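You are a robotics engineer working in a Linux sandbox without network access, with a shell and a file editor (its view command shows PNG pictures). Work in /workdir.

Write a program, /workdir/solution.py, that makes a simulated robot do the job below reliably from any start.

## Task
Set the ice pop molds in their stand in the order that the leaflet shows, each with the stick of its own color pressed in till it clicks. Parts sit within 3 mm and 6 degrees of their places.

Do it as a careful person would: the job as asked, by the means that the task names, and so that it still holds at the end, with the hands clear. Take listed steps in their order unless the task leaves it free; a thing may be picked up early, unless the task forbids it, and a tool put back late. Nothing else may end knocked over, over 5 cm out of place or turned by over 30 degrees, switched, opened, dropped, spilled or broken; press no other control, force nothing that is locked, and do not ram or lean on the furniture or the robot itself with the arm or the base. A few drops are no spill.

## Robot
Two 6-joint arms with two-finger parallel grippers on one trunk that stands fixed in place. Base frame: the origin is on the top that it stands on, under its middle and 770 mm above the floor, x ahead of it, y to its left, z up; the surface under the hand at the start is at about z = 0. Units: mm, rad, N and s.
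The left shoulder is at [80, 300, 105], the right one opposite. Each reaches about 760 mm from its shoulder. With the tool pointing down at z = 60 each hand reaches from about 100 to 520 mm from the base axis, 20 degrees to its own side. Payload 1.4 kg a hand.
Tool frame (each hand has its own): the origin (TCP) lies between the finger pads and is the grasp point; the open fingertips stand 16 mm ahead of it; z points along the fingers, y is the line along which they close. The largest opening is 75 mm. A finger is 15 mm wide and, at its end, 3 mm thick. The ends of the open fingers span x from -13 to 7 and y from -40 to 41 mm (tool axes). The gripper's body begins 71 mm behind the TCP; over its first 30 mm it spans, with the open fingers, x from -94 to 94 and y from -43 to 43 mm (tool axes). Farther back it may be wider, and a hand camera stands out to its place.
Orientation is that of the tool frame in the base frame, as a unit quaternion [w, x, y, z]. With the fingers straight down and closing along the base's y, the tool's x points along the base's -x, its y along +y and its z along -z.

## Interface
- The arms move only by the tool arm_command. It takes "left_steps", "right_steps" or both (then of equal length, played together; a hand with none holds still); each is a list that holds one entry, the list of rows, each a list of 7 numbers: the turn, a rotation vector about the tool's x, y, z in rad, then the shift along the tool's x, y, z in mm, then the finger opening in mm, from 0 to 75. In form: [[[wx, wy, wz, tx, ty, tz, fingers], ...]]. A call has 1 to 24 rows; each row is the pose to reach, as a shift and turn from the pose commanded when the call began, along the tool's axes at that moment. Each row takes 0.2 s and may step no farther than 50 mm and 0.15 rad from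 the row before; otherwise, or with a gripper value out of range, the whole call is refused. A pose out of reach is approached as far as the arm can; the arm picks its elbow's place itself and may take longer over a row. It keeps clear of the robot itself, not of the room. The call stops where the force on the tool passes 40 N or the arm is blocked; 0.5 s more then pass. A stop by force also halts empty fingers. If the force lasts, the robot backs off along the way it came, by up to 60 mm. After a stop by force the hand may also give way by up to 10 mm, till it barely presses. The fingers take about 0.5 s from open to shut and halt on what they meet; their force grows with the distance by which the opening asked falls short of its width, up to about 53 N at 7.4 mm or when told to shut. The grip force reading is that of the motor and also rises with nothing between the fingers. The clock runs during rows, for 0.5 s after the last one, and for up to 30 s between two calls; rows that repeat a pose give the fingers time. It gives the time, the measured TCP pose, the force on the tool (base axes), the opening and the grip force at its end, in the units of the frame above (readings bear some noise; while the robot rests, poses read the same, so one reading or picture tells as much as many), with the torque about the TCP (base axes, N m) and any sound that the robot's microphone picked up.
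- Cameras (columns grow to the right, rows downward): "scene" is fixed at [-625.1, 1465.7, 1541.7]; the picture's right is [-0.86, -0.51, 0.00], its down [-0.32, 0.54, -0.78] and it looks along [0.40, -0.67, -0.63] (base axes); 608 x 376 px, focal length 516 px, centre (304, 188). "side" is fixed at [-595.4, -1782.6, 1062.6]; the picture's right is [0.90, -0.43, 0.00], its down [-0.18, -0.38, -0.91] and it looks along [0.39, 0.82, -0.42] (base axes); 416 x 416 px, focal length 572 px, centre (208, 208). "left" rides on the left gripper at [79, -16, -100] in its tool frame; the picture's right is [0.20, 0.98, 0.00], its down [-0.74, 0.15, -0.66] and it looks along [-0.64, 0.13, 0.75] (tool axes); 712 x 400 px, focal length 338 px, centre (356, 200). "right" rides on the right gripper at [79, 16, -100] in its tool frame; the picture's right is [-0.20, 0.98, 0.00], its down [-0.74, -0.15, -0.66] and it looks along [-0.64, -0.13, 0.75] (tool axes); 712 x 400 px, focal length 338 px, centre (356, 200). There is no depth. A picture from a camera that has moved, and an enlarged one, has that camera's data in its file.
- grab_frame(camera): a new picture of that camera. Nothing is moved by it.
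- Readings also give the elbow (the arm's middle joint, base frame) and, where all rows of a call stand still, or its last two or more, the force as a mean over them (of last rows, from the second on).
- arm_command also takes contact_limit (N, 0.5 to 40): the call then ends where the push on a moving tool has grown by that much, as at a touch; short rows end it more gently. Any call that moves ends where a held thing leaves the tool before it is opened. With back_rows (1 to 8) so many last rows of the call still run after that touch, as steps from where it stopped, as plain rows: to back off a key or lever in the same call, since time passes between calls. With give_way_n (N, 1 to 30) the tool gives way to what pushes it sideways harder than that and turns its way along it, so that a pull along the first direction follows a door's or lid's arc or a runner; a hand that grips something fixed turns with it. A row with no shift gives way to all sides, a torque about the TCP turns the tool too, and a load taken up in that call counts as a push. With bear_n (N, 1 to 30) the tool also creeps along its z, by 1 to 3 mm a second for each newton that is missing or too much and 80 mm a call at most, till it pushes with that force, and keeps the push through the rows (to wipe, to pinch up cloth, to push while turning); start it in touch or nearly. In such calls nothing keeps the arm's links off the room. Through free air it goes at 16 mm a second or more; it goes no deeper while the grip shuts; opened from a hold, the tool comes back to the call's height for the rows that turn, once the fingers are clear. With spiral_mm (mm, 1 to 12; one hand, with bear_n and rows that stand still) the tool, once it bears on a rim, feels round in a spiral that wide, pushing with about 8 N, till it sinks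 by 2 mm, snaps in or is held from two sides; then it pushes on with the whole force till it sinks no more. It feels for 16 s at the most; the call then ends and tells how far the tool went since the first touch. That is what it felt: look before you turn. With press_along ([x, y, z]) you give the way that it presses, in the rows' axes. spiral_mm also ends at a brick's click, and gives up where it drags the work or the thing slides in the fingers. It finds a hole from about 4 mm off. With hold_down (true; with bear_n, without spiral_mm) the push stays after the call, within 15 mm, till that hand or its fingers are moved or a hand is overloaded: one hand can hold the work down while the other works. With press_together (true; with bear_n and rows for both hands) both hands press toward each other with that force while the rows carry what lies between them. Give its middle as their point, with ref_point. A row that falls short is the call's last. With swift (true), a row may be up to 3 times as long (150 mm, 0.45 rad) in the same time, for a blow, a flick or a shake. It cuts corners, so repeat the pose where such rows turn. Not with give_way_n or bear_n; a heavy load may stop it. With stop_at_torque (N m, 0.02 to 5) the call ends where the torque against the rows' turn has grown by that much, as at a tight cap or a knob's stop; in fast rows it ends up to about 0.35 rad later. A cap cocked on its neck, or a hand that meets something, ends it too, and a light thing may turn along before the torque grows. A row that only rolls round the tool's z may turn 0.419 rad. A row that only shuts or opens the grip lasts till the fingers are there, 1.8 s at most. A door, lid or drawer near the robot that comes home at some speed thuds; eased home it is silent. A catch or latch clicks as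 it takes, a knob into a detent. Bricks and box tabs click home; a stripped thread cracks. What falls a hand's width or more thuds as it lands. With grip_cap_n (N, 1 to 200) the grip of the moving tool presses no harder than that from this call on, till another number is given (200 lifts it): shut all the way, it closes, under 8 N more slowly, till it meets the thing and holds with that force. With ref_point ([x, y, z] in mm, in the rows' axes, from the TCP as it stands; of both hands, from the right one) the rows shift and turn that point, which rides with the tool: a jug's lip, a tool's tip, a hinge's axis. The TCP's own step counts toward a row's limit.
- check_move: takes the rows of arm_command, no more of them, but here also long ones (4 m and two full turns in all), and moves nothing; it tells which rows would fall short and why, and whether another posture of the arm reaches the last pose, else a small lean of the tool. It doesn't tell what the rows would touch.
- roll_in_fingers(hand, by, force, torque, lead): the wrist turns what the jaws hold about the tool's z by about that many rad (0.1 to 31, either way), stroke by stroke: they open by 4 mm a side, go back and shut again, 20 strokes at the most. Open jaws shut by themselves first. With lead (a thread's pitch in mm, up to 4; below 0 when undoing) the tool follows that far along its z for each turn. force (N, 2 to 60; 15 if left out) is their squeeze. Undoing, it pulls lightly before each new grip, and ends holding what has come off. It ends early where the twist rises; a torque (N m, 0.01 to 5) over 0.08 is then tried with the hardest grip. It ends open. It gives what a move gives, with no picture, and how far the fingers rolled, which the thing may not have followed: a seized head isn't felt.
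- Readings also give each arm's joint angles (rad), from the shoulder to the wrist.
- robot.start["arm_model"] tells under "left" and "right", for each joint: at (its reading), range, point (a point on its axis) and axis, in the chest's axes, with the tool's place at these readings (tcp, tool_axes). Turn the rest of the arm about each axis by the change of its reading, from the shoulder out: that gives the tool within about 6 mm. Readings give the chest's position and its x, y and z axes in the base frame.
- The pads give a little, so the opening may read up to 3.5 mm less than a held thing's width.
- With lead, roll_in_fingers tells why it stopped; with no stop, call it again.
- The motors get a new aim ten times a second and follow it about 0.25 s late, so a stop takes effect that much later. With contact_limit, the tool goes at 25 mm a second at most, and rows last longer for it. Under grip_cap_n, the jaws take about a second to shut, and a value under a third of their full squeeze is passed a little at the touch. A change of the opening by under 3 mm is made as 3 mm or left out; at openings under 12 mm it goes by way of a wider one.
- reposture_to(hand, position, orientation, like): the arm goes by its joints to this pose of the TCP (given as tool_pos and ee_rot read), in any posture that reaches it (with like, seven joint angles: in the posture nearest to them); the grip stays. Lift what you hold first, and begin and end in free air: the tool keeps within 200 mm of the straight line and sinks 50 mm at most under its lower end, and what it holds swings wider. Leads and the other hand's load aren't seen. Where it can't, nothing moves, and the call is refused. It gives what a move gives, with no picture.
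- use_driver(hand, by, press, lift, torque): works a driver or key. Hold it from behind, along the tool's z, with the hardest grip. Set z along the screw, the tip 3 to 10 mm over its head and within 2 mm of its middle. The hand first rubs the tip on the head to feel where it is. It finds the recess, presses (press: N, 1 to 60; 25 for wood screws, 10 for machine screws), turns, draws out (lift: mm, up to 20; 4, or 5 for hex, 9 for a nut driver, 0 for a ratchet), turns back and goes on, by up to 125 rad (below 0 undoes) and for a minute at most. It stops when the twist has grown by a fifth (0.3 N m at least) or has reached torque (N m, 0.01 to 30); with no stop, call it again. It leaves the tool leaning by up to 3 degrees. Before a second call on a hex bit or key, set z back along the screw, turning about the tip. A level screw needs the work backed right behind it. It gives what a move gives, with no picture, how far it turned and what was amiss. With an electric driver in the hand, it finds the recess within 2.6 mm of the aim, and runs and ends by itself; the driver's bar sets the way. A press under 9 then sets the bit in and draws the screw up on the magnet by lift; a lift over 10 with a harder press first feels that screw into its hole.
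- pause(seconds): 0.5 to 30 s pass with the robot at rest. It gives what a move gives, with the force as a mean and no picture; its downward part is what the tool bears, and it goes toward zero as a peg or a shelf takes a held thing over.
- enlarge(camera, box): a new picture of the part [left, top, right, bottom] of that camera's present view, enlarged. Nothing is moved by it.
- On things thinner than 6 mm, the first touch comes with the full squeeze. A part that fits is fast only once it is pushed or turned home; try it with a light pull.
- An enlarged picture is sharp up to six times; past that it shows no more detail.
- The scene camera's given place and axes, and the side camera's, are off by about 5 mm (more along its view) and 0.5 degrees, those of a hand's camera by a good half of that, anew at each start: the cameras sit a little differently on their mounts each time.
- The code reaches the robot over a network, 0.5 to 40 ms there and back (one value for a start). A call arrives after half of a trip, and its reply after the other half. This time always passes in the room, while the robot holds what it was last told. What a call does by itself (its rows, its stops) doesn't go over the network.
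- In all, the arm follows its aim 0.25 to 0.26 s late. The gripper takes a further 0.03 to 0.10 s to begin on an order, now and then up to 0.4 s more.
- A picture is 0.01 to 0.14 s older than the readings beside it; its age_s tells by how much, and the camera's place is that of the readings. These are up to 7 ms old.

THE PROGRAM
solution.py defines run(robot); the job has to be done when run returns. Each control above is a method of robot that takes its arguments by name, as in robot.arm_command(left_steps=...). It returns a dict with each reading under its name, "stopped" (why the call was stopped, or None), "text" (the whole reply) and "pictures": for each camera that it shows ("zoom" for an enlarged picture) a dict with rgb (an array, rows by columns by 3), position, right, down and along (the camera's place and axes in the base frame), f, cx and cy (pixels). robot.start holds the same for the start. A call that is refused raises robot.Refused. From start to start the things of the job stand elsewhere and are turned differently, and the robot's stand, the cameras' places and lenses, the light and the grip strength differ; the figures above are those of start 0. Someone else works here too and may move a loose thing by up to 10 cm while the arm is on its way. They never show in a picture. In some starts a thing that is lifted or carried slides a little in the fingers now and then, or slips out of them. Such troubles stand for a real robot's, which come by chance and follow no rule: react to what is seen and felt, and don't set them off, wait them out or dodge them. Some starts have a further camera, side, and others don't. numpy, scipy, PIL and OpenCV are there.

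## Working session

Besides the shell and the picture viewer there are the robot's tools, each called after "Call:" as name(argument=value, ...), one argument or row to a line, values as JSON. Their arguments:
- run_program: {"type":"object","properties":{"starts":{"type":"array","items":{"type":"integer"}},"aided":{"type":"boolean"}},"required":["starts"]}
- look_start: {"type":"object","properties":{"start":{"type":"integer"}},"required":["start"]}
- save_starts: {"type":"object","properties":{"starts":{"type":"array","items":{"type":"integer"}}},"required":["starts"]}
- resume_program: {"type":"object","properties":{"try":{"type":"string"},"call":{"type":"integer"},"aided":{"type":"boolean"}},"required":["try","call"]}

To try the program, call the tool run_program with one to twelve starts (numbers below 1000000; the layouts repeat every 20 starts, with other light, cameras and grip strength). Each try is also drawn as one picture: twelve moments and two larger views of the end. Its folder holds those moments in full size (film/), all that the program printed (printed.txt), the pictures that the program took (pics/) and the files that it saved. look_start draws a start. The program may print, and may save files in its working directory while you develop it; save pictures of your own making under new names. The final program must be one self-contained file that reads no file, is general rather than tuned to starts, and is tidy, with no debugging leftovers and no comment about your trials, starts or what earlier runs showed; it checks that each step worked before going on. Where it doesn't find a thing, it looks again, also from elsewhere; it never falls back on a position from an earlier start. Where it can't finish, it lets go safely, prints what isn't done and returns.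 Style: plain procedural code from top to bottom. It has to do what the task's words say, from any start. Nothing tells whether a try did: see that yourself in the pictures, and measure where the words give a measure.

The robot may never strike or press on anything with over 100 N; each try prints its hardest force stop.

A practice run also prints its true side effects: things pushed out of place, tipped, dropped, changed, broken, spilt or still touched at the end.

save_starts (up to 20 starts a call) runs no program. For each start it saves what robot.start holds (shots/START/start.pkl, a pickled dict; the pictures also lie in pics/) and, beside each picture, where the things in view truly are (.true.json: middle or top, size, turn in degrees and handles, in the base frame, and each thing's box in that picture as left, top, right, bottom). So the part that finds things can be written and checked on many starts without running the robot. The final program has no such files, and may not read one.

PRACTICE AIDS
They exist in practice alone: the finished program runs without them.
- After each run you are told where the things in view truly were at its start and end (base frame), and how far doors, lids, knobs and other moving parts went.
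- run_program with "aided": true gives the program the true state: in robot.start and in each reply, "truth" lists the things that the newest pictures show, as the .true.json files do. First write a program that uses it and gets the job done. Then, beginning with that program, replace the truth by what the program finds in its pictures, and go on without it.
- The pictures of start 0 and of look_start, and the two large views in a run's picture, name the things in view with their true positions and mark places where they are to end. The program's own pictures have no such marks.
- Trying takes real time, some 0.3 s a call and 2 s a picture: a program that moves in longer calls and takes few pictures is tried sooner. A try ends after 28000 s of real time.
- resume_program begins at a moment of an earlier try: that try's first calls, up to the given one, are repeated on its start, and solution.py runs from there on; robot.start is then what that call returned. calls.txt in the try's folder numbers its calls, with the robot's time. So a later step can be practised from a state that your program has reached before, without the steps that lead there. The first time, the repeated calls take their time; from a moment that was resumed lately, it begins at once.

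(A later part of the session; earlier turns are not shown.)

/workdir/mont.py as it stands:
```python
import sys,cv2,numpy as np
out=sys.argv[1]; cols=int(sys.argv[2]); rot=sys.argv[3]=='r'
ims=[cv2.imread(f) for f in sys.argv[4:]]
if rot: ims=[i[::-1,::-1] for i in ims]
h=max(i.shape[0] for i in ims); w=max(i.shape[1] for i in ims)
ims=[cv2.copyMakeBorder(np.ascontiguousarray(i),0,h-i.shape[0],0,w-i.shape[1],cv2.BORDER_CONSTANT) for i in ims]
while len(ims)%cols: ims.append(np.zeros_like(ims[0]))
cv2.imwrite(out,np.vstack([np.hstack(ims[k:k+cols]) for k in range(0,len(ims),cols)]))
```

View /workdir/v/mx.png

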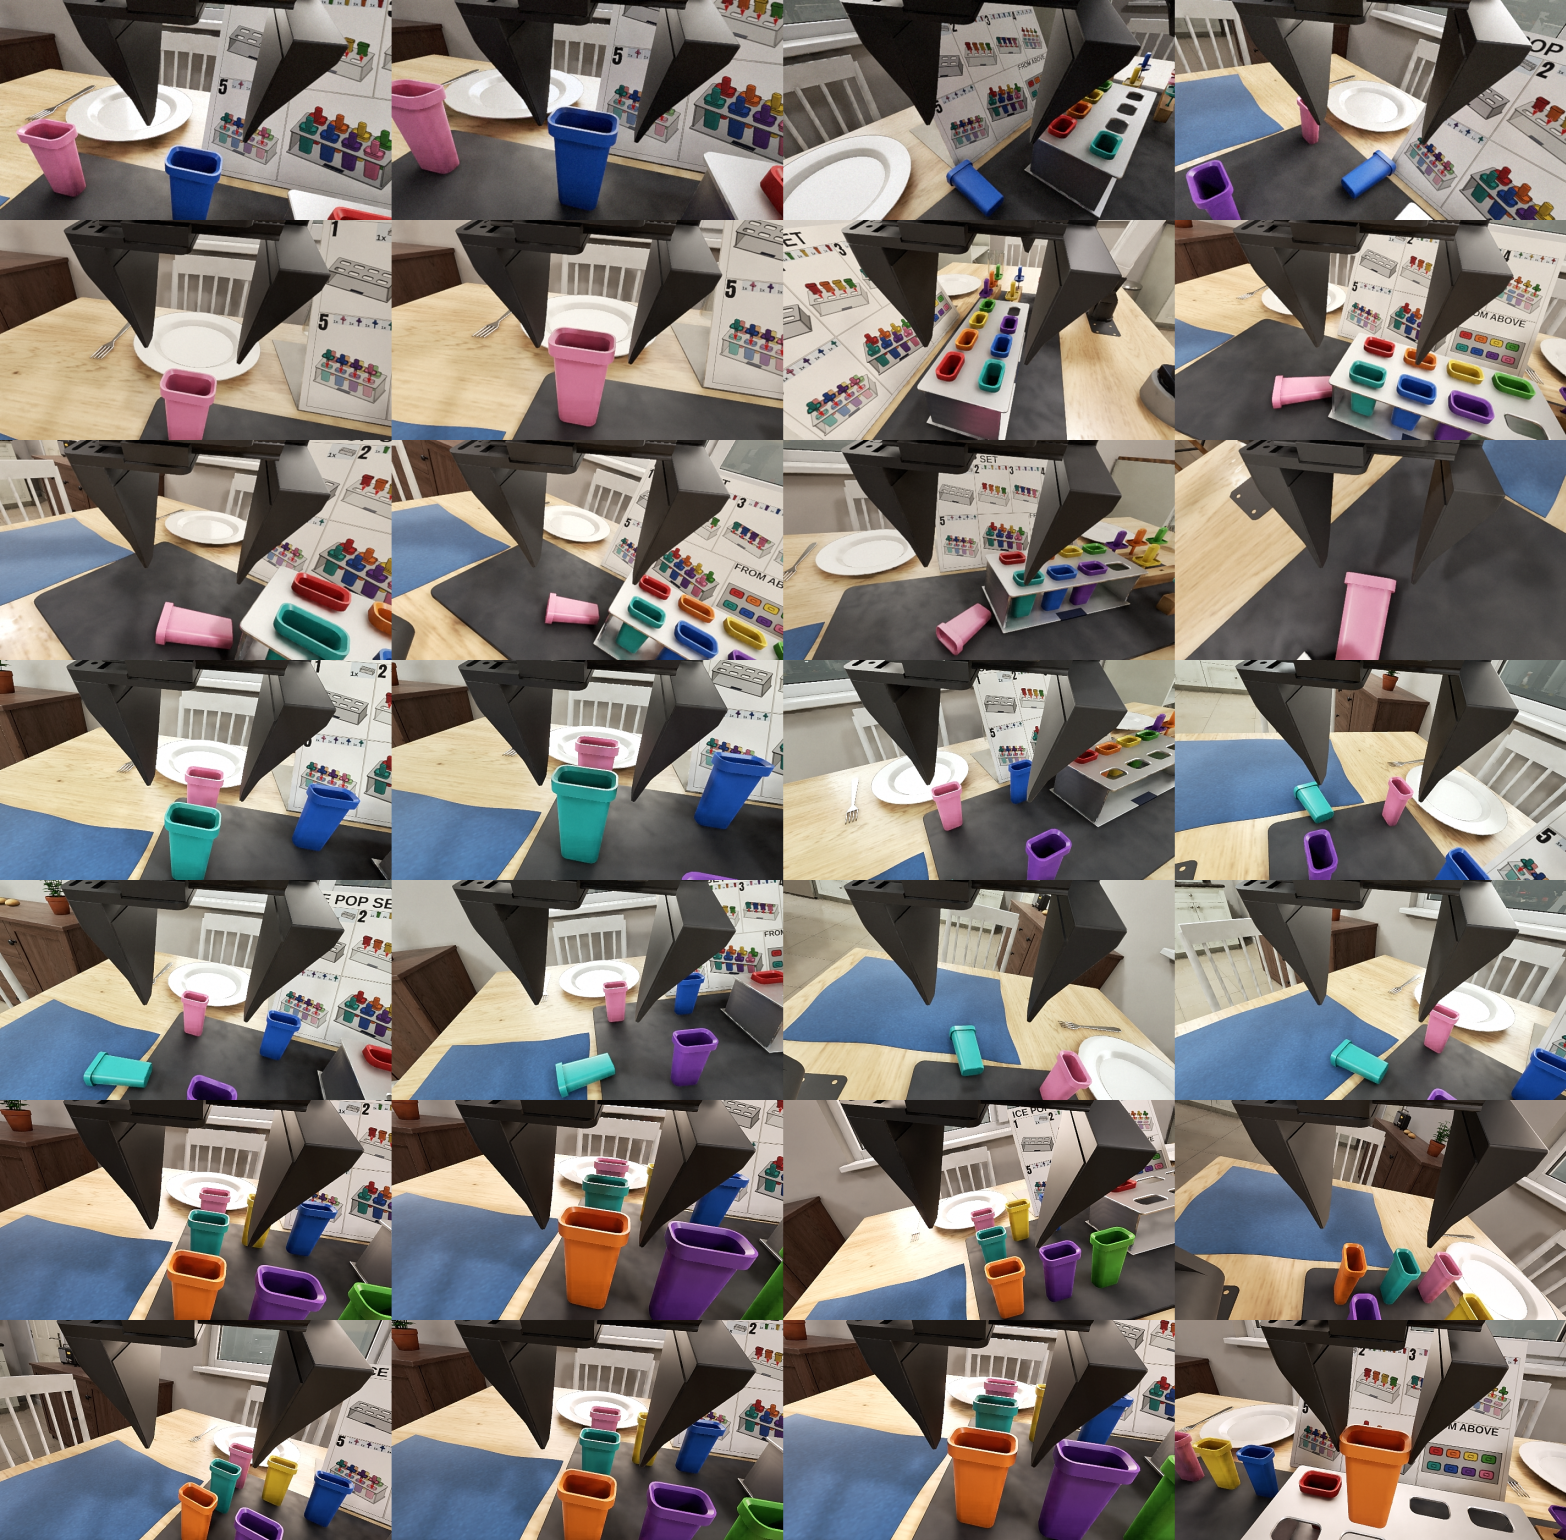

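Call:
run_program(
  starts=[112,113,114,115,116,117,118,119],
)

```text
start 112: the program ran to its end; ended at 585 s after 492 calls; force stops 0; side effects: none; picture: runs/059_start112/film.png
truly, at the start (base frame, mm): red ice pop mold middle [315.0, 230.0, 53.0], turned -90.0 degrees; orange ice pop mold middle [237.0, 380.0, 53.0], turned -90.0 degrees; yellow ice pop mold middle [393.0, 305.0, 53.0], turned -90.0 degrees; green ice pop mold middle [237.0, 230.0, 53.0], turned -90.0 degrees; teal ice pop mold middle [315.0, 380.0, 53.0], turned -90.0 degrees; blue ice pop mold middle [393.0, 230.0, 53.0], turned -90.0 degrees; purple ice pop mold middle [237.0, 305.0, 53.0], turned -90.0 degrees; pink ice pop mold middle [393.0, 380.0, 53.0], turned -90.0 degrees; red ice pop stick middle [237.0, -360.0, 66.0], turned -90.0 degrees; orange ice pop stick middle [393.0, -285.0, 66.0], turned -90.0 degrees; yellow ice pop stick middle [316.0, -210.0, 66.0], turned -90.0 degrees; green ice pop stick middle [392.0, -360.0, 66.0], turned -90.0 degrees; teal ice pop stick middle [236.0, -210.0, 66.0], turned -90.0 degrees; blue ice pop stick middle [316.0, -360.0, 66.0], turned -90.0 degrees; purple ice pop stick middle [392.0, -210.0, 66.0], turned -90.0 degrees; pink ice pop stick middle [237.0, -285.0, 66.0], turned -90.0 degrees
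truly, at the end (base frame, mm): red ice pop mold middle [355.0, 108.0, 61.0], turned -91.0 degrees; orange ice pop mold middle [355.0, 42.0, 61.0], turned -91.0 degrees; yellow ice pop mold middle [356.0, -23.0, 61.0], turned -90.0 degrees; green ice pop mold middle [356.0, -90.0, 61.0], turned -89.0 degrees; teal ice pop mold middle [296.0, 109.0, 61.0], turned -91.0 degrees; blue ice pop mold middle [296.0, 42.0, 61.0], turned -90.0 degrees; purple ice pop mold middle [295.0, -24.0, 61.0], turned -90.0 degrees; pink ice pop mold middle [296.0, -89.0, 61.0], turned -89.0 degrees; red ice pop stick middle [355.0, 109.0, 97.0], turned -92.0 degrees; orange ice pop stick middle [355.0, 42.0, 96.0], turned -89.0 degrees; yellow ice pop stick middle [356.0, -23.0, 96.0], turned -90.0 degrees; green ice pop stick middle [356.0, -90.0, 96.0], turned -90.0 degrees; teal ice pop stick middle [296.0, 109.0, 97.0], turned -91.0 degrees; blue ice pop stick middle [296.0, 43.0, 96.0], turned -91.0 degrees; purple ice pop stick middle [295.0, -23.0, 96.0], turned -89.0 degrees; pink ice pop stick middle [296.0, -90.0, 96.0], turned -90.0 degrees
All molds stand in the leaflet's order, and every stick has clicked.

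start 113: the program ran to its end; ended at 648 s after 540 calls; force stops 2, the hardest at 40 N; side effects: none; picture: runs/059_start113/film.png
truly, at the start (base frame, mm): red ice pop mold middle [315.0, 230.0, 53.0], turned -90.0 degrees; orange ice pop mold middle [237.0, 380.0, 53.0], turned -90.0 degrees; yellow ice pop mold middle [393.0, 305.0, 53.0], turned -90.0 degrees; green ice pop mold middle [237.0, 230.0, 53.0], turned -90.0 degrees; teal ice pop mold middle [315.0, 380.0, 53.0], turned -90.0 degrees; blue ice pop mold middle [393.0, 230.0, 53.0], turned -90.0 degrees; purple ice pop mold middle [237.0, 305.0, 53.0], turned -90.0 degrees; pink ice pop mold middle [393.0, 380.0, 53.0], turned -90.0 degrees; red ice pop stick middle [237.0, -360.0, 66.0], turned -90.0 degrees; orange ice pop stick middle [392.0, -285.0, 66.0], turned -90.0 degrees; yellow ice pop stick middle [316.0, -210.0, 66.0], turned -90.0 degrees; green ice pop stick middle [392.0, -360.0, 66.0], turned -90.0 degrees; teal ice pop stick middle [236.0, -210.0, 66.0], turned -90.0 degrees; blue ice pop stick middle [316.0, -360.0, 66.0], turned -90.0 degrees; purple ice pop stick middle [392.0, -210.0, 66.0], turned -90.0 degrees; pink ice pop stick middle [237.0, -285.0, 66.0], turned -90.0 degrees
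truly, at the end (base frame, mm): red ice pop mold middle [354.0, 108.0, 61.0], turned -90.0 degrees; orange ice pop mold middle [354.0, 43.0, 61.0], turned -90.0 degrees; yellow ice pop mold middle [354.0, -24.0, 61.0], turned -90.0 degrees; green ice pop mold middle [355.0, -89.0, 61.0], turned -91.0 degrees; teal ice pop mold middle [295.0, 108.0, 61.0], turned -88.0 degrees; blue ice pop mold middle [295.0, 43.0, 61.0], turned -90.0 degrees; purple ice pop mold middle [295.0, -24.0, 61.0], turned -90.0 degrees; pink ice pop mold middle [295.0, -89.0, 61.0], turned -89.0 degrees; red ice pop stick middle [354.0, 108.0, 97.0], turned -89.0 degrees; orange ice pop stick middle [354.0, 43.0, 96.0], turned -89.0 degrees; yellow ice pop stick middle [354.0, -25.0, 97.0], turned -90.0 degrees; green ice pop stick middle [355.0, -89.0, 96.0], turned -90.0 degrees; teal ice pop stick middle [295.0, 108.0, 96.0], turned -87.0 degrees; blue ice pop stick middle [295.0, 42.0, 97.0], turned -90.0 degrees; purple ice pop stick middle [295.0, -25.0, 97.0], turned -90.0 degrees; pink ice pop stick middle [295.0, -89.0, 96.0], turned -89.0 degrees
All molds stand in the leaflet's order, and every stick has clicked.

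start 114: the program ran to its end; ended at 577 s after 461 calls; force stops 0; side effects: none; picture: runs/059_start114/film.png
truly, at the start (base frame, mm): red ice pop mold middle [315.0, 230.0, 53.0], turned -90.0 degrees; orange ice pop mold middle [237.0, 380.0, 53.0], turned -90.0 degrees; yellow ice pop mold middle [393.0, 305.0, 53.0], turned -90.0 degrees; green ice pop mold middle [237.0, 230.0, 53.0], turned -90.0 degrees; teal ice pop mold middle [315.0, 380.0, 53.0], turned -90.0 degrees; blue ice pop mold middle [393.0, 230.0, 53.0], turned -90.0 degrees; purple ice pop mold middle [237.0, 305.0, 53.0], turned -90.0 degrees; pink ice pop mold middle [393.0, 380.0, 53.0], turned -90.0 degrees; red ice pop stick middle [237.0, -360.0, 66.0], turned -90.0 degrees; orange ice pop stick middle [393.0, -286.0, 66.0], turned -91.0 degrees; yellow ice pop stick middle [316.0, -210.0, 66.0], turned -90.0 degrees; green ice pop stick middle [392.0, -360.0, 66.0], turned -90.0 degrees; teal ice pop stick middle [236.0, -210.0, 66.0], turned -90.0 degrees; blue ice pop stick middle [316.0, -360.0, 66.0], turned -90.0 degrees; purple ice pop stick middle [392.0, -210.0, 66.0], turned -90.0 degrees; pink ice pop stick middle [237.0, -285.0, 66.0], turned -90.0 degrees
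truly, at the end (base frame, mm): red ice pop mold middle [356.0, 108.0, 61.0], turned -90.0 degrees; orange ice pop mold middle [356.0, 42.0, 61.0], turned -90.0 degrees; yellow ice pop mold middle [356.0, -23.0, 61.0], turned -90.0 degrees; green ice pop mold middle [356.0, -89.0, 61.0], turned -91.0 degrees; teal ice pop mold middle [296.0, 108.0, 61.0], turned -90.0 degrees; blue ice pop mold middle [296.0, 42.0, 61.0], turned -90.0 degrees; purple ice pop mold middle [296.0, -24.0, 61.0], turned -90.0 degrees; pink ice pop mold middle [296.0, -90.0, 61.0], turned -90.0 degrees; red ice pop stick middle [356.0, 109.0, 97.0], turned -90.0 degrees; orange ice pop stick middle [356.0, 42.0, 96.0], turned -90.0 degrees; yellow ice pop stick middle [355.0, -24.0, 96.0], turned -90.0 degrees; green ice pop stick middle [356.0, -89.0, 96.0], turned -89.0 degrees; teal ice pop stick middle [296.0, 109.0, 96.0], turned -91.0 degrees; blue ice pop stick middle [296.0, 43.0, 97.0], turned -91.0 degrees; purple ice pop stick middle [296.0, -23.0, 97.0], turned -91.0 degrees; pink ice pop stick middle [296.0, -90.0, 96.0], turned -90.0 degrees
All molds stand in the leaflet's order, and every stick has clicked.

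start 115: the program ran to its end; ended at 584 s after 485 calls; force stops 0; side effects: none; picture: runs/059_start115/film.png
truly, at the start (base frame, mm): red ice pop mold middle [315.0, 230.0, 53.0], turned -90.0 degrees; orange ice pop mold middle [237.0, 380.0, 53.0], turned -90.0 degrees; yellow ice pop mold middle [393.0, 305.0, 53.0], turned -90.0 degrees; green ice pop mold middle [237.0, 230.0, 53.0], turned -90.0 degrees; teal ice pop mold middle [315.0, 380.0, 53.0], turned -90.0 degrees; blue ice pop mold middle [393.0, 230.0, 53.0], turned -90.0 degrees; purple ice pop mold middle [237.0, 305.0, 53.0], turned -90.0 degrees; pink ice pop mold middle [393.0, 380.0, 53.0], turned -90.0 degrees; red ice pop stick middle [237.0, -360.0, 66.0], turned -90.0 degrees; orange ice pop stick middle [394.0, -285.0, 66.0], turned -90.0 degrees; yellow ice pop stick middle [316.0, -210.0, 66.0], turned -90.0 degrees; green ice pop stick middle [392.0, -360.0, 66.0], turned -90.0 degrees; teal ice pop stick middle [236.0, -210.0, 66.0], turned -90.0 degrees; blue ice pop stick middle [316.0, -360.0, 66.0], turned -90.0 degrees; purple ice pop stick middle [392.0, -210.0, 66.0], turned -90.0 degrees; pink ice pop stick middle [237.0, -285.0, 66.0], turned -90.0 degrees
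truly, at the end (base frame, mm): red ice pop mold middle [355.0, 108.0, 61.0], turned -90.0 degrees; orange ice pop mold middle [356.0, 42.0, 61.0], turned -90.0 degrees; yellow ice pop mold middle [356.0, -23.0, 61.0], turned -90.0 degrees; green ice pop mold middle [356.0, -89.0, 61.0], turned -90.0 degrees; teal ice pop mold middle [295.0, 108.0, 61.0], turned -90.0 degrees; blue ice pop mold middle [295.0, 43.0, 61.0], turned -91.0 degrees; purple ice pop mold middle [295.0, -22.0, 61.0], turned -90.0 degrees; pink ice pop mold middle [296.0, -89.0, 61.0], turned -90.0 degrees; red ice pop stick middle [355.0, 109.0, 96.0], turned -90.0 degrees; orange ice pop stick middle [356.0, 42.0, 96.0], turned -89.0 degrees; yellow ice pop stick middle [356.0, -23.0, 96.0], turned -91.0 degrees; green ice pop stick middle [356.0, -90.0, 96.0], turned -90.0 degrees; teal ice pop stick middle [295.0, 109.0, 96.0], turned -90.0 degrees; blue ice pop stick middle [295.0, 43.0, 97.0], turned -91.0 degrees; purple ice pop stick middle [295.0, -22.0, 96.0], turned -90.0 degrees; pink ice pop stick middle [296.0, -89.0, 96.0], turned -91.0 degrees
All molds stand in the leaflet's order, and every stick has clicked.

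start 116: the program ran to its end; ended at 587 s after 489 calls; force stops 0; side effects: none; picture: runs/059_start116/film.png
truly, at the start (base frame, mm): red ice pop mold middle [315.0, 230.0, 53.0], turned -90.0 degrees; orange ice pop mold middle [237.0, 380.0, 53.0], turned -90.0 degrees; yellow ice pop mold middle [393.0, 305.0, 53.0], turned -90.0 degrees; green ice pop mold middle [237.0, 230.0, 53.0], turned -90.0 degrees; teal ice pop mold middle [315.0, 380.0, 53.0], turned -90.0 degrees; blue ice pop mold middle [393.0, 230.0, 53.0], turned -90.0 degrees; purple ice pop mold middle [237.0, 305.0, 53.0], turned -90.0 degrees; pink ice pop mold middle [393.0, 380.0, 53.0], turned -90.0 degrees; red ice pop stick middle [237.0, -360.0, 66.0], turned -90.0 degrees; orange ice pop stick middle [392.0, -285.0, 66.0], turned -90.0 degrees; yellow ice pop stick middle [316.0, -210.0, 66.0], turned -90.0 degrees; green ice pop stick middle [392.0, -360.0, 66.0], turned -90.0 degrees; teal ice pop stick middle [236.0, -210.0, 66.0], turned -90.0 degrees; blue ice pop stick middle [316.0, -360.0, 66.0], turned -90.0 degrees; purple ice pop stick middle [392.0, -210.0, 66.0], turned -90.0 degrees; pink ice pop stick middle [237.0, -285.0, 66.0], turned -90.0 degrees
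truly, at the end (base frame, mm): red ice pop mold middle [355.0, 108.0, 61.0], turned -90.0 degrees; orange ice pop mold middle [356.0, 43.0, 61.0], turned -90.0 degrees; yellow ice pop mold middle [356.0, -22.0, 61.0], turned -90.0 degrees; green ice pop mold middle [356.0, -89.0, 61.0], turned -89.0 degrees; teal ice pop mold middle [295.0, 109.0, 61.0], turned -90.0 degrees; blue ice pop mold middle [295.0, 44.0, 61.0], turned -91.0 degrees; purple ice pop mold middle [295.0, -23.0, 61.0], turned -90.0 degrees; pink ice pop mold middle [296.0, -89.0, 61.0], turned -90.0 degrees; red ice pop stick middle [355.0, 108.0, 96.0], turned -90.0 degrees; orange ice pop stick middle [356.0, 44.0, 96.0], turned -90.0 degrees; yellow ice pop stick middle [356.0, -22.0, 97.0], turned -90.0 degrees; green ice pop stick middle [356.0, -89.0, 96.0], turned -91.0 degrees; teal ice pop stick middle [295.0, 109.0, 96.0], turned -91.0 degrees; blue ice pop stick middle [295.0, 44.0, 97.0], turned -92.0 degrees; purple ice pop stick middle [295.0, -24.0, 96.0], turned -89.0 degrees; pink ice pop stick middle [296.0, -89.0, 96.0], turned -90.0 degrees
All molds stand in the leaflet's order, and every stick has clicked.

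start 117: the program ran to its end; ended at 542 s after 442 calls; force stops 0; side effects: none; picture: runs/059_start117/film.png
truly, at the start (base frame, mm): red ice pop mold middle [315.0, 230.0, 53.0], turned -90.0 degrees; orange ice pop mold middle [237.0, 380.0, 53.0], turned -90.0 degrees; yellow ice pop mold middle [393.0, 305.0, 53.0], turned -90.0 degrees; green ice pop mold middle [237.0, 230.0, 53.0], turned -90.0 degrees; teal ice pop mold middle [315.0, 380.0, 53.0], turned -90.0 degrees; blue ice pop mold middle [393.0, 230.0, 53.0], turned -90.0 degrees; purple ice pop mold middle [237.0, 305.0, 53.0], turned -90.0 degrees; pink ice pop mold middle [393.0, 380.0, 53.0], turned -90.0 degrees; red ice pop stick middle [237.0, -360.0, 66.0], turned -90.0 degrees; orange ice pop stick middle [392.0, -285.0, 66.0], turned -90.0 degrees; yellow ice pop stick middle [316.0, -210.0, 66.0], turned -90.0 degrees; green ice pop stick middle [392.0, -360.0, 66.0], turned -90.0 degrees; teal ice pop stick middle [236.0, -210.0, 66.0], turned -90.0 degrees; blue ice pop stick middle [316.0, -360.0, 66.0], turned -90.0 degrees; purple ice pop stick middle [392.0, -210.0, 66.0], turned -90.0 degrees; pink ice pop stick middle [237.0, -285.0, 66.0], turned -90.0 degrees
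truly, at the end (base frame, mm): red ice pop mold middle [356.0, 108.0, 61.0], turned -90.0 degrees; orange ice pop mold middle [354.0, 42.0, 61.0], turned -90.0 degrees; yellow ice pop mold middle [355.0, -23.0, 61.0], turned -91.0 degrees; green ice pop mold middle [355.0, -90.0, 61.0], turned -90.0 degrees; teal ice pop mold middle [294.0, 108.0, 61.0], turned -90.0 degrees; blue ice pop mold middle [294.0, 42.0, 61.0], turned -90.0 degrees; purple ice pop mold middle [295.0, -23.0, 61.0], turned -90.0 degrees; pink ice pop mold middle [296.0, -88.0, 61.0], turned -90.0 degrees; red ice pop stick middle [356.0, 108.0, 97.0], turned -90.0 degrees; orange ice pop stick middle [354.0, 42.0, 96.0], turned -89.0 degrees; yellow ice pop stick middle [355.0, -24.0, 97.0], turned -90.0 degrees; green ice pop stick middle [355.0, -90.0, 96.0], turned -89.0 degrees; teal ice pop stick middle [294.0, 108.0, 96.0], turned -89.0 degrees; blue ice pop stick middle [294.0, 42.0, 96.0], turned -90.0 degrees; purple ice pop stick middle [295.0, -23.0, 96.0], turned -90.0 degrees; pink ice pop stick middle [296.0, -89.0, 96.0], turned -90.0 degrees
All molds stand in the leaflet's order, and every stick has clicked.

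start 118: the program ran to its end; ended at 561 s after 471 calls; force stops 1, the hardest at 40 N; side effects: none; picture: runs/059_start118/film.png
truly, at the start (base frame, mm): red ice pop mold middle [315.0, 230.0, 53.0], turned -90.0 degrees; orange ice pop mold middle [237.0, 380.0, 53.0], turned -90.0 degrees; yellow ice pop mold middle [393.0, 305.0, 53.0], turned -90.0 degrees; green ice pop mold middle [237.0, 230.0, 53.0], turned -90.0 degrees; teal ice pop mold middle [315.0, 380.0, 53.0], turned -90.0 degrees; blue ice pop mold middle [393.0, 230.0, 53.0], turned -90.0 degrees; purple ice pop mold middle [237.0, 305.0, 53.0], turned -90.0 degrees; pink ice pop mold middle [393.0, 380.0, 53.0], turned -90.0 degrees; red ice pop stick middle [237.0, -360.0, 66.0], turned -90.0 degrees; orange ice pop stick middle [392.0, -285.0, 66.0], turned -90.0 degrees; yellow ice pop stick middle [316.0, -210.0, 66.0], turned -90.0 degrees; green ice pop stick middle [392.0, -360.0, 66.0], turned -90.0 degrees; teal ice pop stick middle [236.0, -210.0, 66.0], turned -90.0 degrees; blue ice pop stick middle [316.0, -360.0, 66.0], turned -90.0 degrees; purple ice pop stick middle [392.0, -210.0, 66.0], turned -90.0 degrees; pink ice pop stick middle [237.0, -285.0, 66.0], turned -90.0 degrees
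truly, at the end (base frame, mm): red ice pop mold middle [355.0, 108.0, 61.0], turned -90.0 degrees; orange ice pop mold middle [354.0, 43.0, 61.0], turned -90.0 degrees; yellow ice pop mold middle [355.0, -23.0, 61.0], turned -90.0 degrees; green ice pop mold middle [356.0, -89.0, 61.0], turned -90.0 degrees; teal ice pop mold middle [294.0, 110.0, 61.0], turned -90.0 degrees; blue ice pop mold middle [294.0, 43.0, 61.0], turned -90.0 degrees; purple ice pop mold middle [295.0, -23.0, 61.0], turned -90.0 degrees; pink ice pop mold middle [294.0, -89.0, 61.0], turned -90.0 degrees; red ice pop stick middle [355.0, 109.0, 96.0], turned -91.0 degrees; orange ice pop stick middle [354.0, 44.0, 96.0], turned -89.0 degrees; yellow ice pop stick middle [355.0, -23.0, 96.0], turned -90.0 degrees; green ice pop stick middle [356.0, -89.0, 96.0], turned -90.0 degrees; teal ice pop stick middle [294.0, 110.0, 96.0], turned -91.0 degrees; blue ice pop stick middle [294.0, 44.0, 97.0], turned -91.0 degrees; purple ice pop stick middle [295.0, -23.0, 96.0], turned -90.0 degrees; pink ice pop stick middle [294.0, -88.0, 97.0], turned -90.0 degrees
All molds stand in the leaflet's order, and every stick has clicked.

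start 119: the program ran to its end; ended at 591 s after 494 calls; force stops 0; side effects: none; picture: runs/059_start119/film.png
truly, at the start (base frame, mm): red ice pop mold middle [315.0, 230.0, 53.0], turned -90.0 degrees; orange ice pop mold middle [237.0, 380.0, 53.0], turned -90.0 degrees; yellow ice pop mold middle [393.0, 305.0, 53.0], turned -90.0 degrees; green ice pop mold middle [237.0, 230.0, 53.0], turned -90.0 degrees; teal ice pop mold middle [315.0, 380.0, 53.0], turned -90.0 degrees; blue ice pop mold middle [393.0, 230.0, 53.0], turned -90.0 degrees; purple ice pop mold middle [237.0, 305.0, 53.0], turned -90.0 degrees; pink ice pop mold middle [393.0, 380.0, 53.0], turned -90.0 degrees; red ice pop stick middle [237.0, -360.0, 66.0], turned -90.0 degrees; orange ice pop stick middle [392.0, -285.0, 66.0], turned -90.0 degrees; yellow ice pop stick middle [316.0, -210.0, 66.0], turned -90.0 degrees; green ice pop stick middle [392.0, -360.0, 66.0], turned -90.0 degrees; teal ice pop stick middle [236.0, -210.0, 66.0], turned -90.0 degrees; blue ice pop stick middle [316.0, -360.0, 66.0], turned -90.0 degrees; purple ice pop stick middle [392.0, -210.0, 66.0], turned -90.0 degrees; pink ice pop stick middle [237.0, -285.0, 66.0], turned -90.0 degrees
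truly, at the end (base frame, mm): red ice pop mold middle [355.0, 109.0, 61.0], turned -91.0 degrees; orange ice pop mold middle [355.0, 42.0, 61.0], turned -90.0 degrees; yellow ice pop mold middle [356.0, -24.0, 61.0], turned -90.0 degrees; green ice pop mold middle [356.0, -89.0, 61.0], turned -91.0 degrees; teal ice pop mold middle [295.0, 108.0, 61.0], turned -90.0 degrees; blue ice pop mold middle [295.0, 43.0, 61.0], turned -90.0 degrees; purple ice pop mold middle [296.0, -24.0, 61.0], turned -90.0 degrees; pink ice pop mold middle [296.0, -90.0, 61.0], turned -90.0 degrees; red ice pop stick middle [355.0, 109.0, 96.0], turned -91.0 degrees; orange ice pop stick middle [355.0, 42.0, 96.0], turned -89.0 degrees; yellow ice pop stick middle [356.0, -24.0, 96.0], turned -90.0 degrees; green ice pop stick middle [356.0, -89.0, 97.0], turned -90.0 degrees; teal ice pop stick middle [295.0, 108.0, 96.0], turned -90.0 degrees; blue ice pop stick middle [295.0, 43.0, 97.0], turned -91.0 degrees; purple ice pop stick middle [296.0, -23.0, 96.0], turned -90.0 degrees; pink ice pop stick middle [296.0, -89.0, 96.0], turned -90.0 degrees
All molds stand in the leaflet's order, and every stick has clicked.
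```

```bash
cd /workdir && cmp solution.py final_v3.py && cmp solution.py runs/059_start119/solution.py && echo same; for d in runs/059_*; do echo "$d $(awk '{print $4}' $d/calls.txt | sort | uniq -c | tr '\n' ' ')"; done; ls runs/059_start113/pics | grep png | tr '\n' ' ' | sed 's/\.png//g; s/_left/l/g; s/_right/r/g'
```

```text
same
runs/059_start112     382 arm_command      32 check_move      78 grab_frame 
runs/059_start113     410 arm_command      45 check_move      85 grab_frame 
runs/059_start114     351 arm_command      32 check_move      78 grab_frame 
runs/059_start115     375 arm_command      32 check_move      78 grab_frame 
runs/059_start116     379 arm_command      32 check_move      78 grab_frame 
runs/059_start117     332 arm_command      32 check_move      78 grab_frame 
runs/059_start118     361 arm_command      32 check_move      78 grab_frame 
runs/059_start119     384 arm_command      32 check_move      78 grab_frame 
000l 000r 000_scene 000_side 004l 007l 009l 011l 014l 017l 020r 023r 025r 027r 030r 033r 039l 041l 048l 059l 063l 066l 071l 080l 085l 087l 095l 103l 107l 110l 116l 125l 129l 132l 138l 146l 151l 153l 159l 166l 179l 181l 187l 197l 202l 204l 212l 219l 225r 227r 232r 264r 268r 270r 278r 295r 300r 302r 308r 325r 329r 331r 339r 365r 369r 372r 377r 436l 439r 443l 446l 449l 454l 456l 476l 481r 483r 489r 515r 519r 521r 527r 551r 556r 558r 562r 580r 584l 587r 
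```

View /workdir/runs/059_start113/film.png

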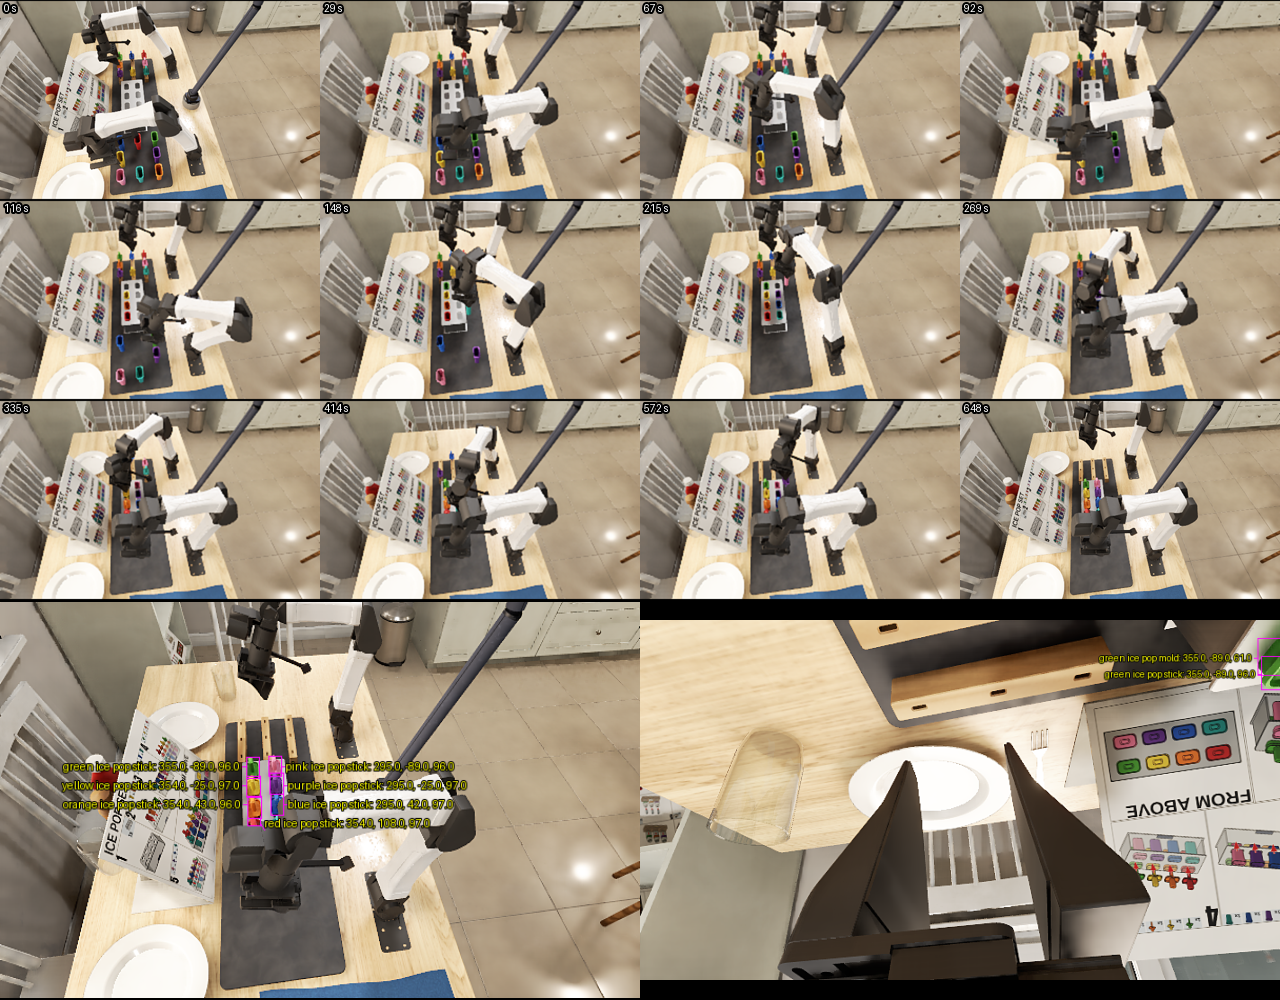

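```bash
cd /workdir && P=runs/059_start113/pics && python3 mont.py v/m113.png 3 r $P/377_right.png $P/436_left.png $P/439_right.png $P/{443,446,449,454,456,476}_left.png && python3 -c "
import cv2; i=cv2.imread('v/m113.png'); cv2.imwrite('v/m113.png',cv2.resize(i,None,fx=0.7,fy=0.7,interpolation=cv2.INTER_AREA))"
```

```text
(no output)
```

View /workdir/v/m113.png

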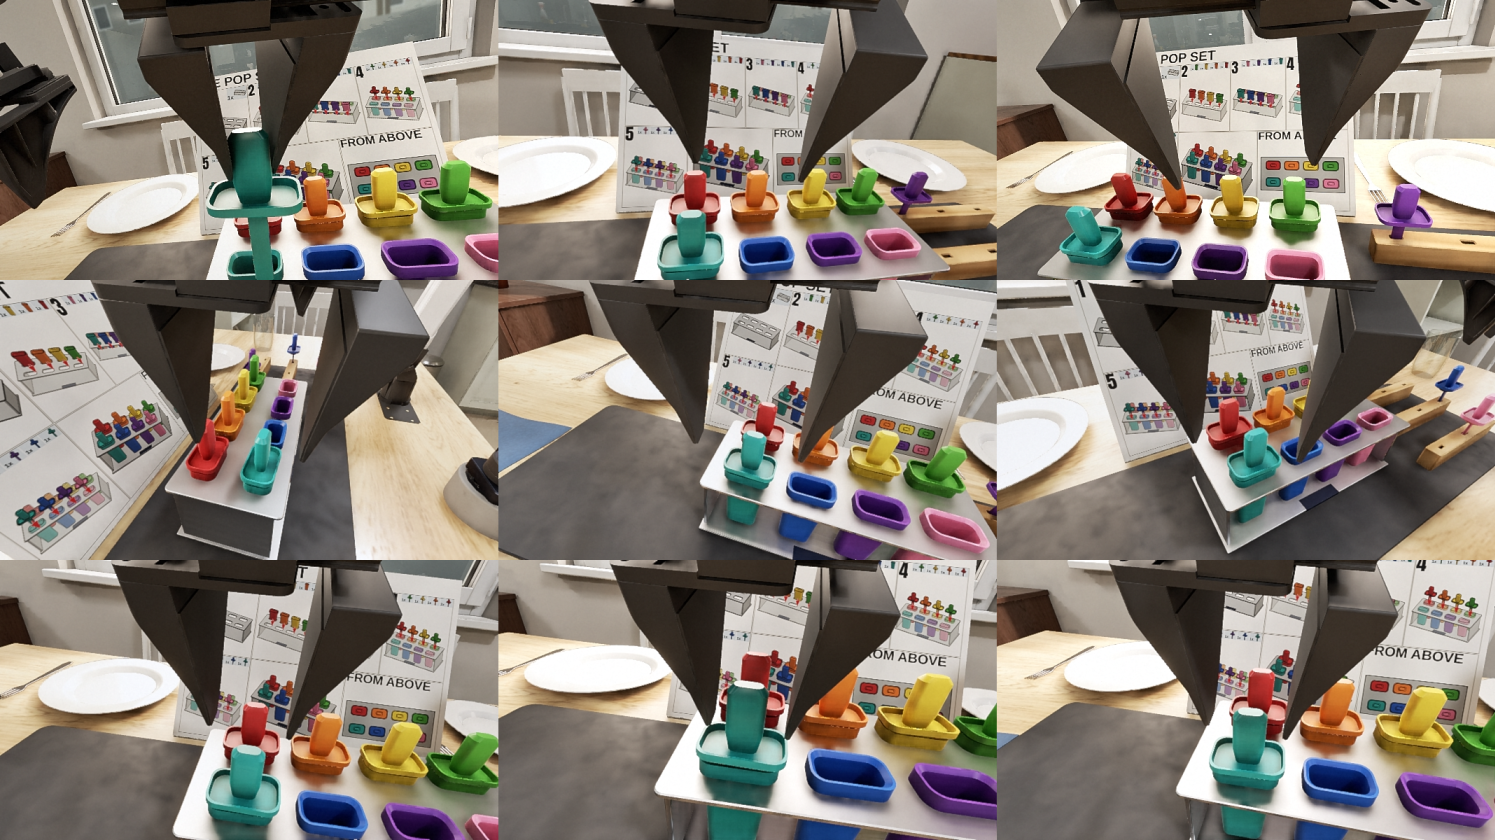

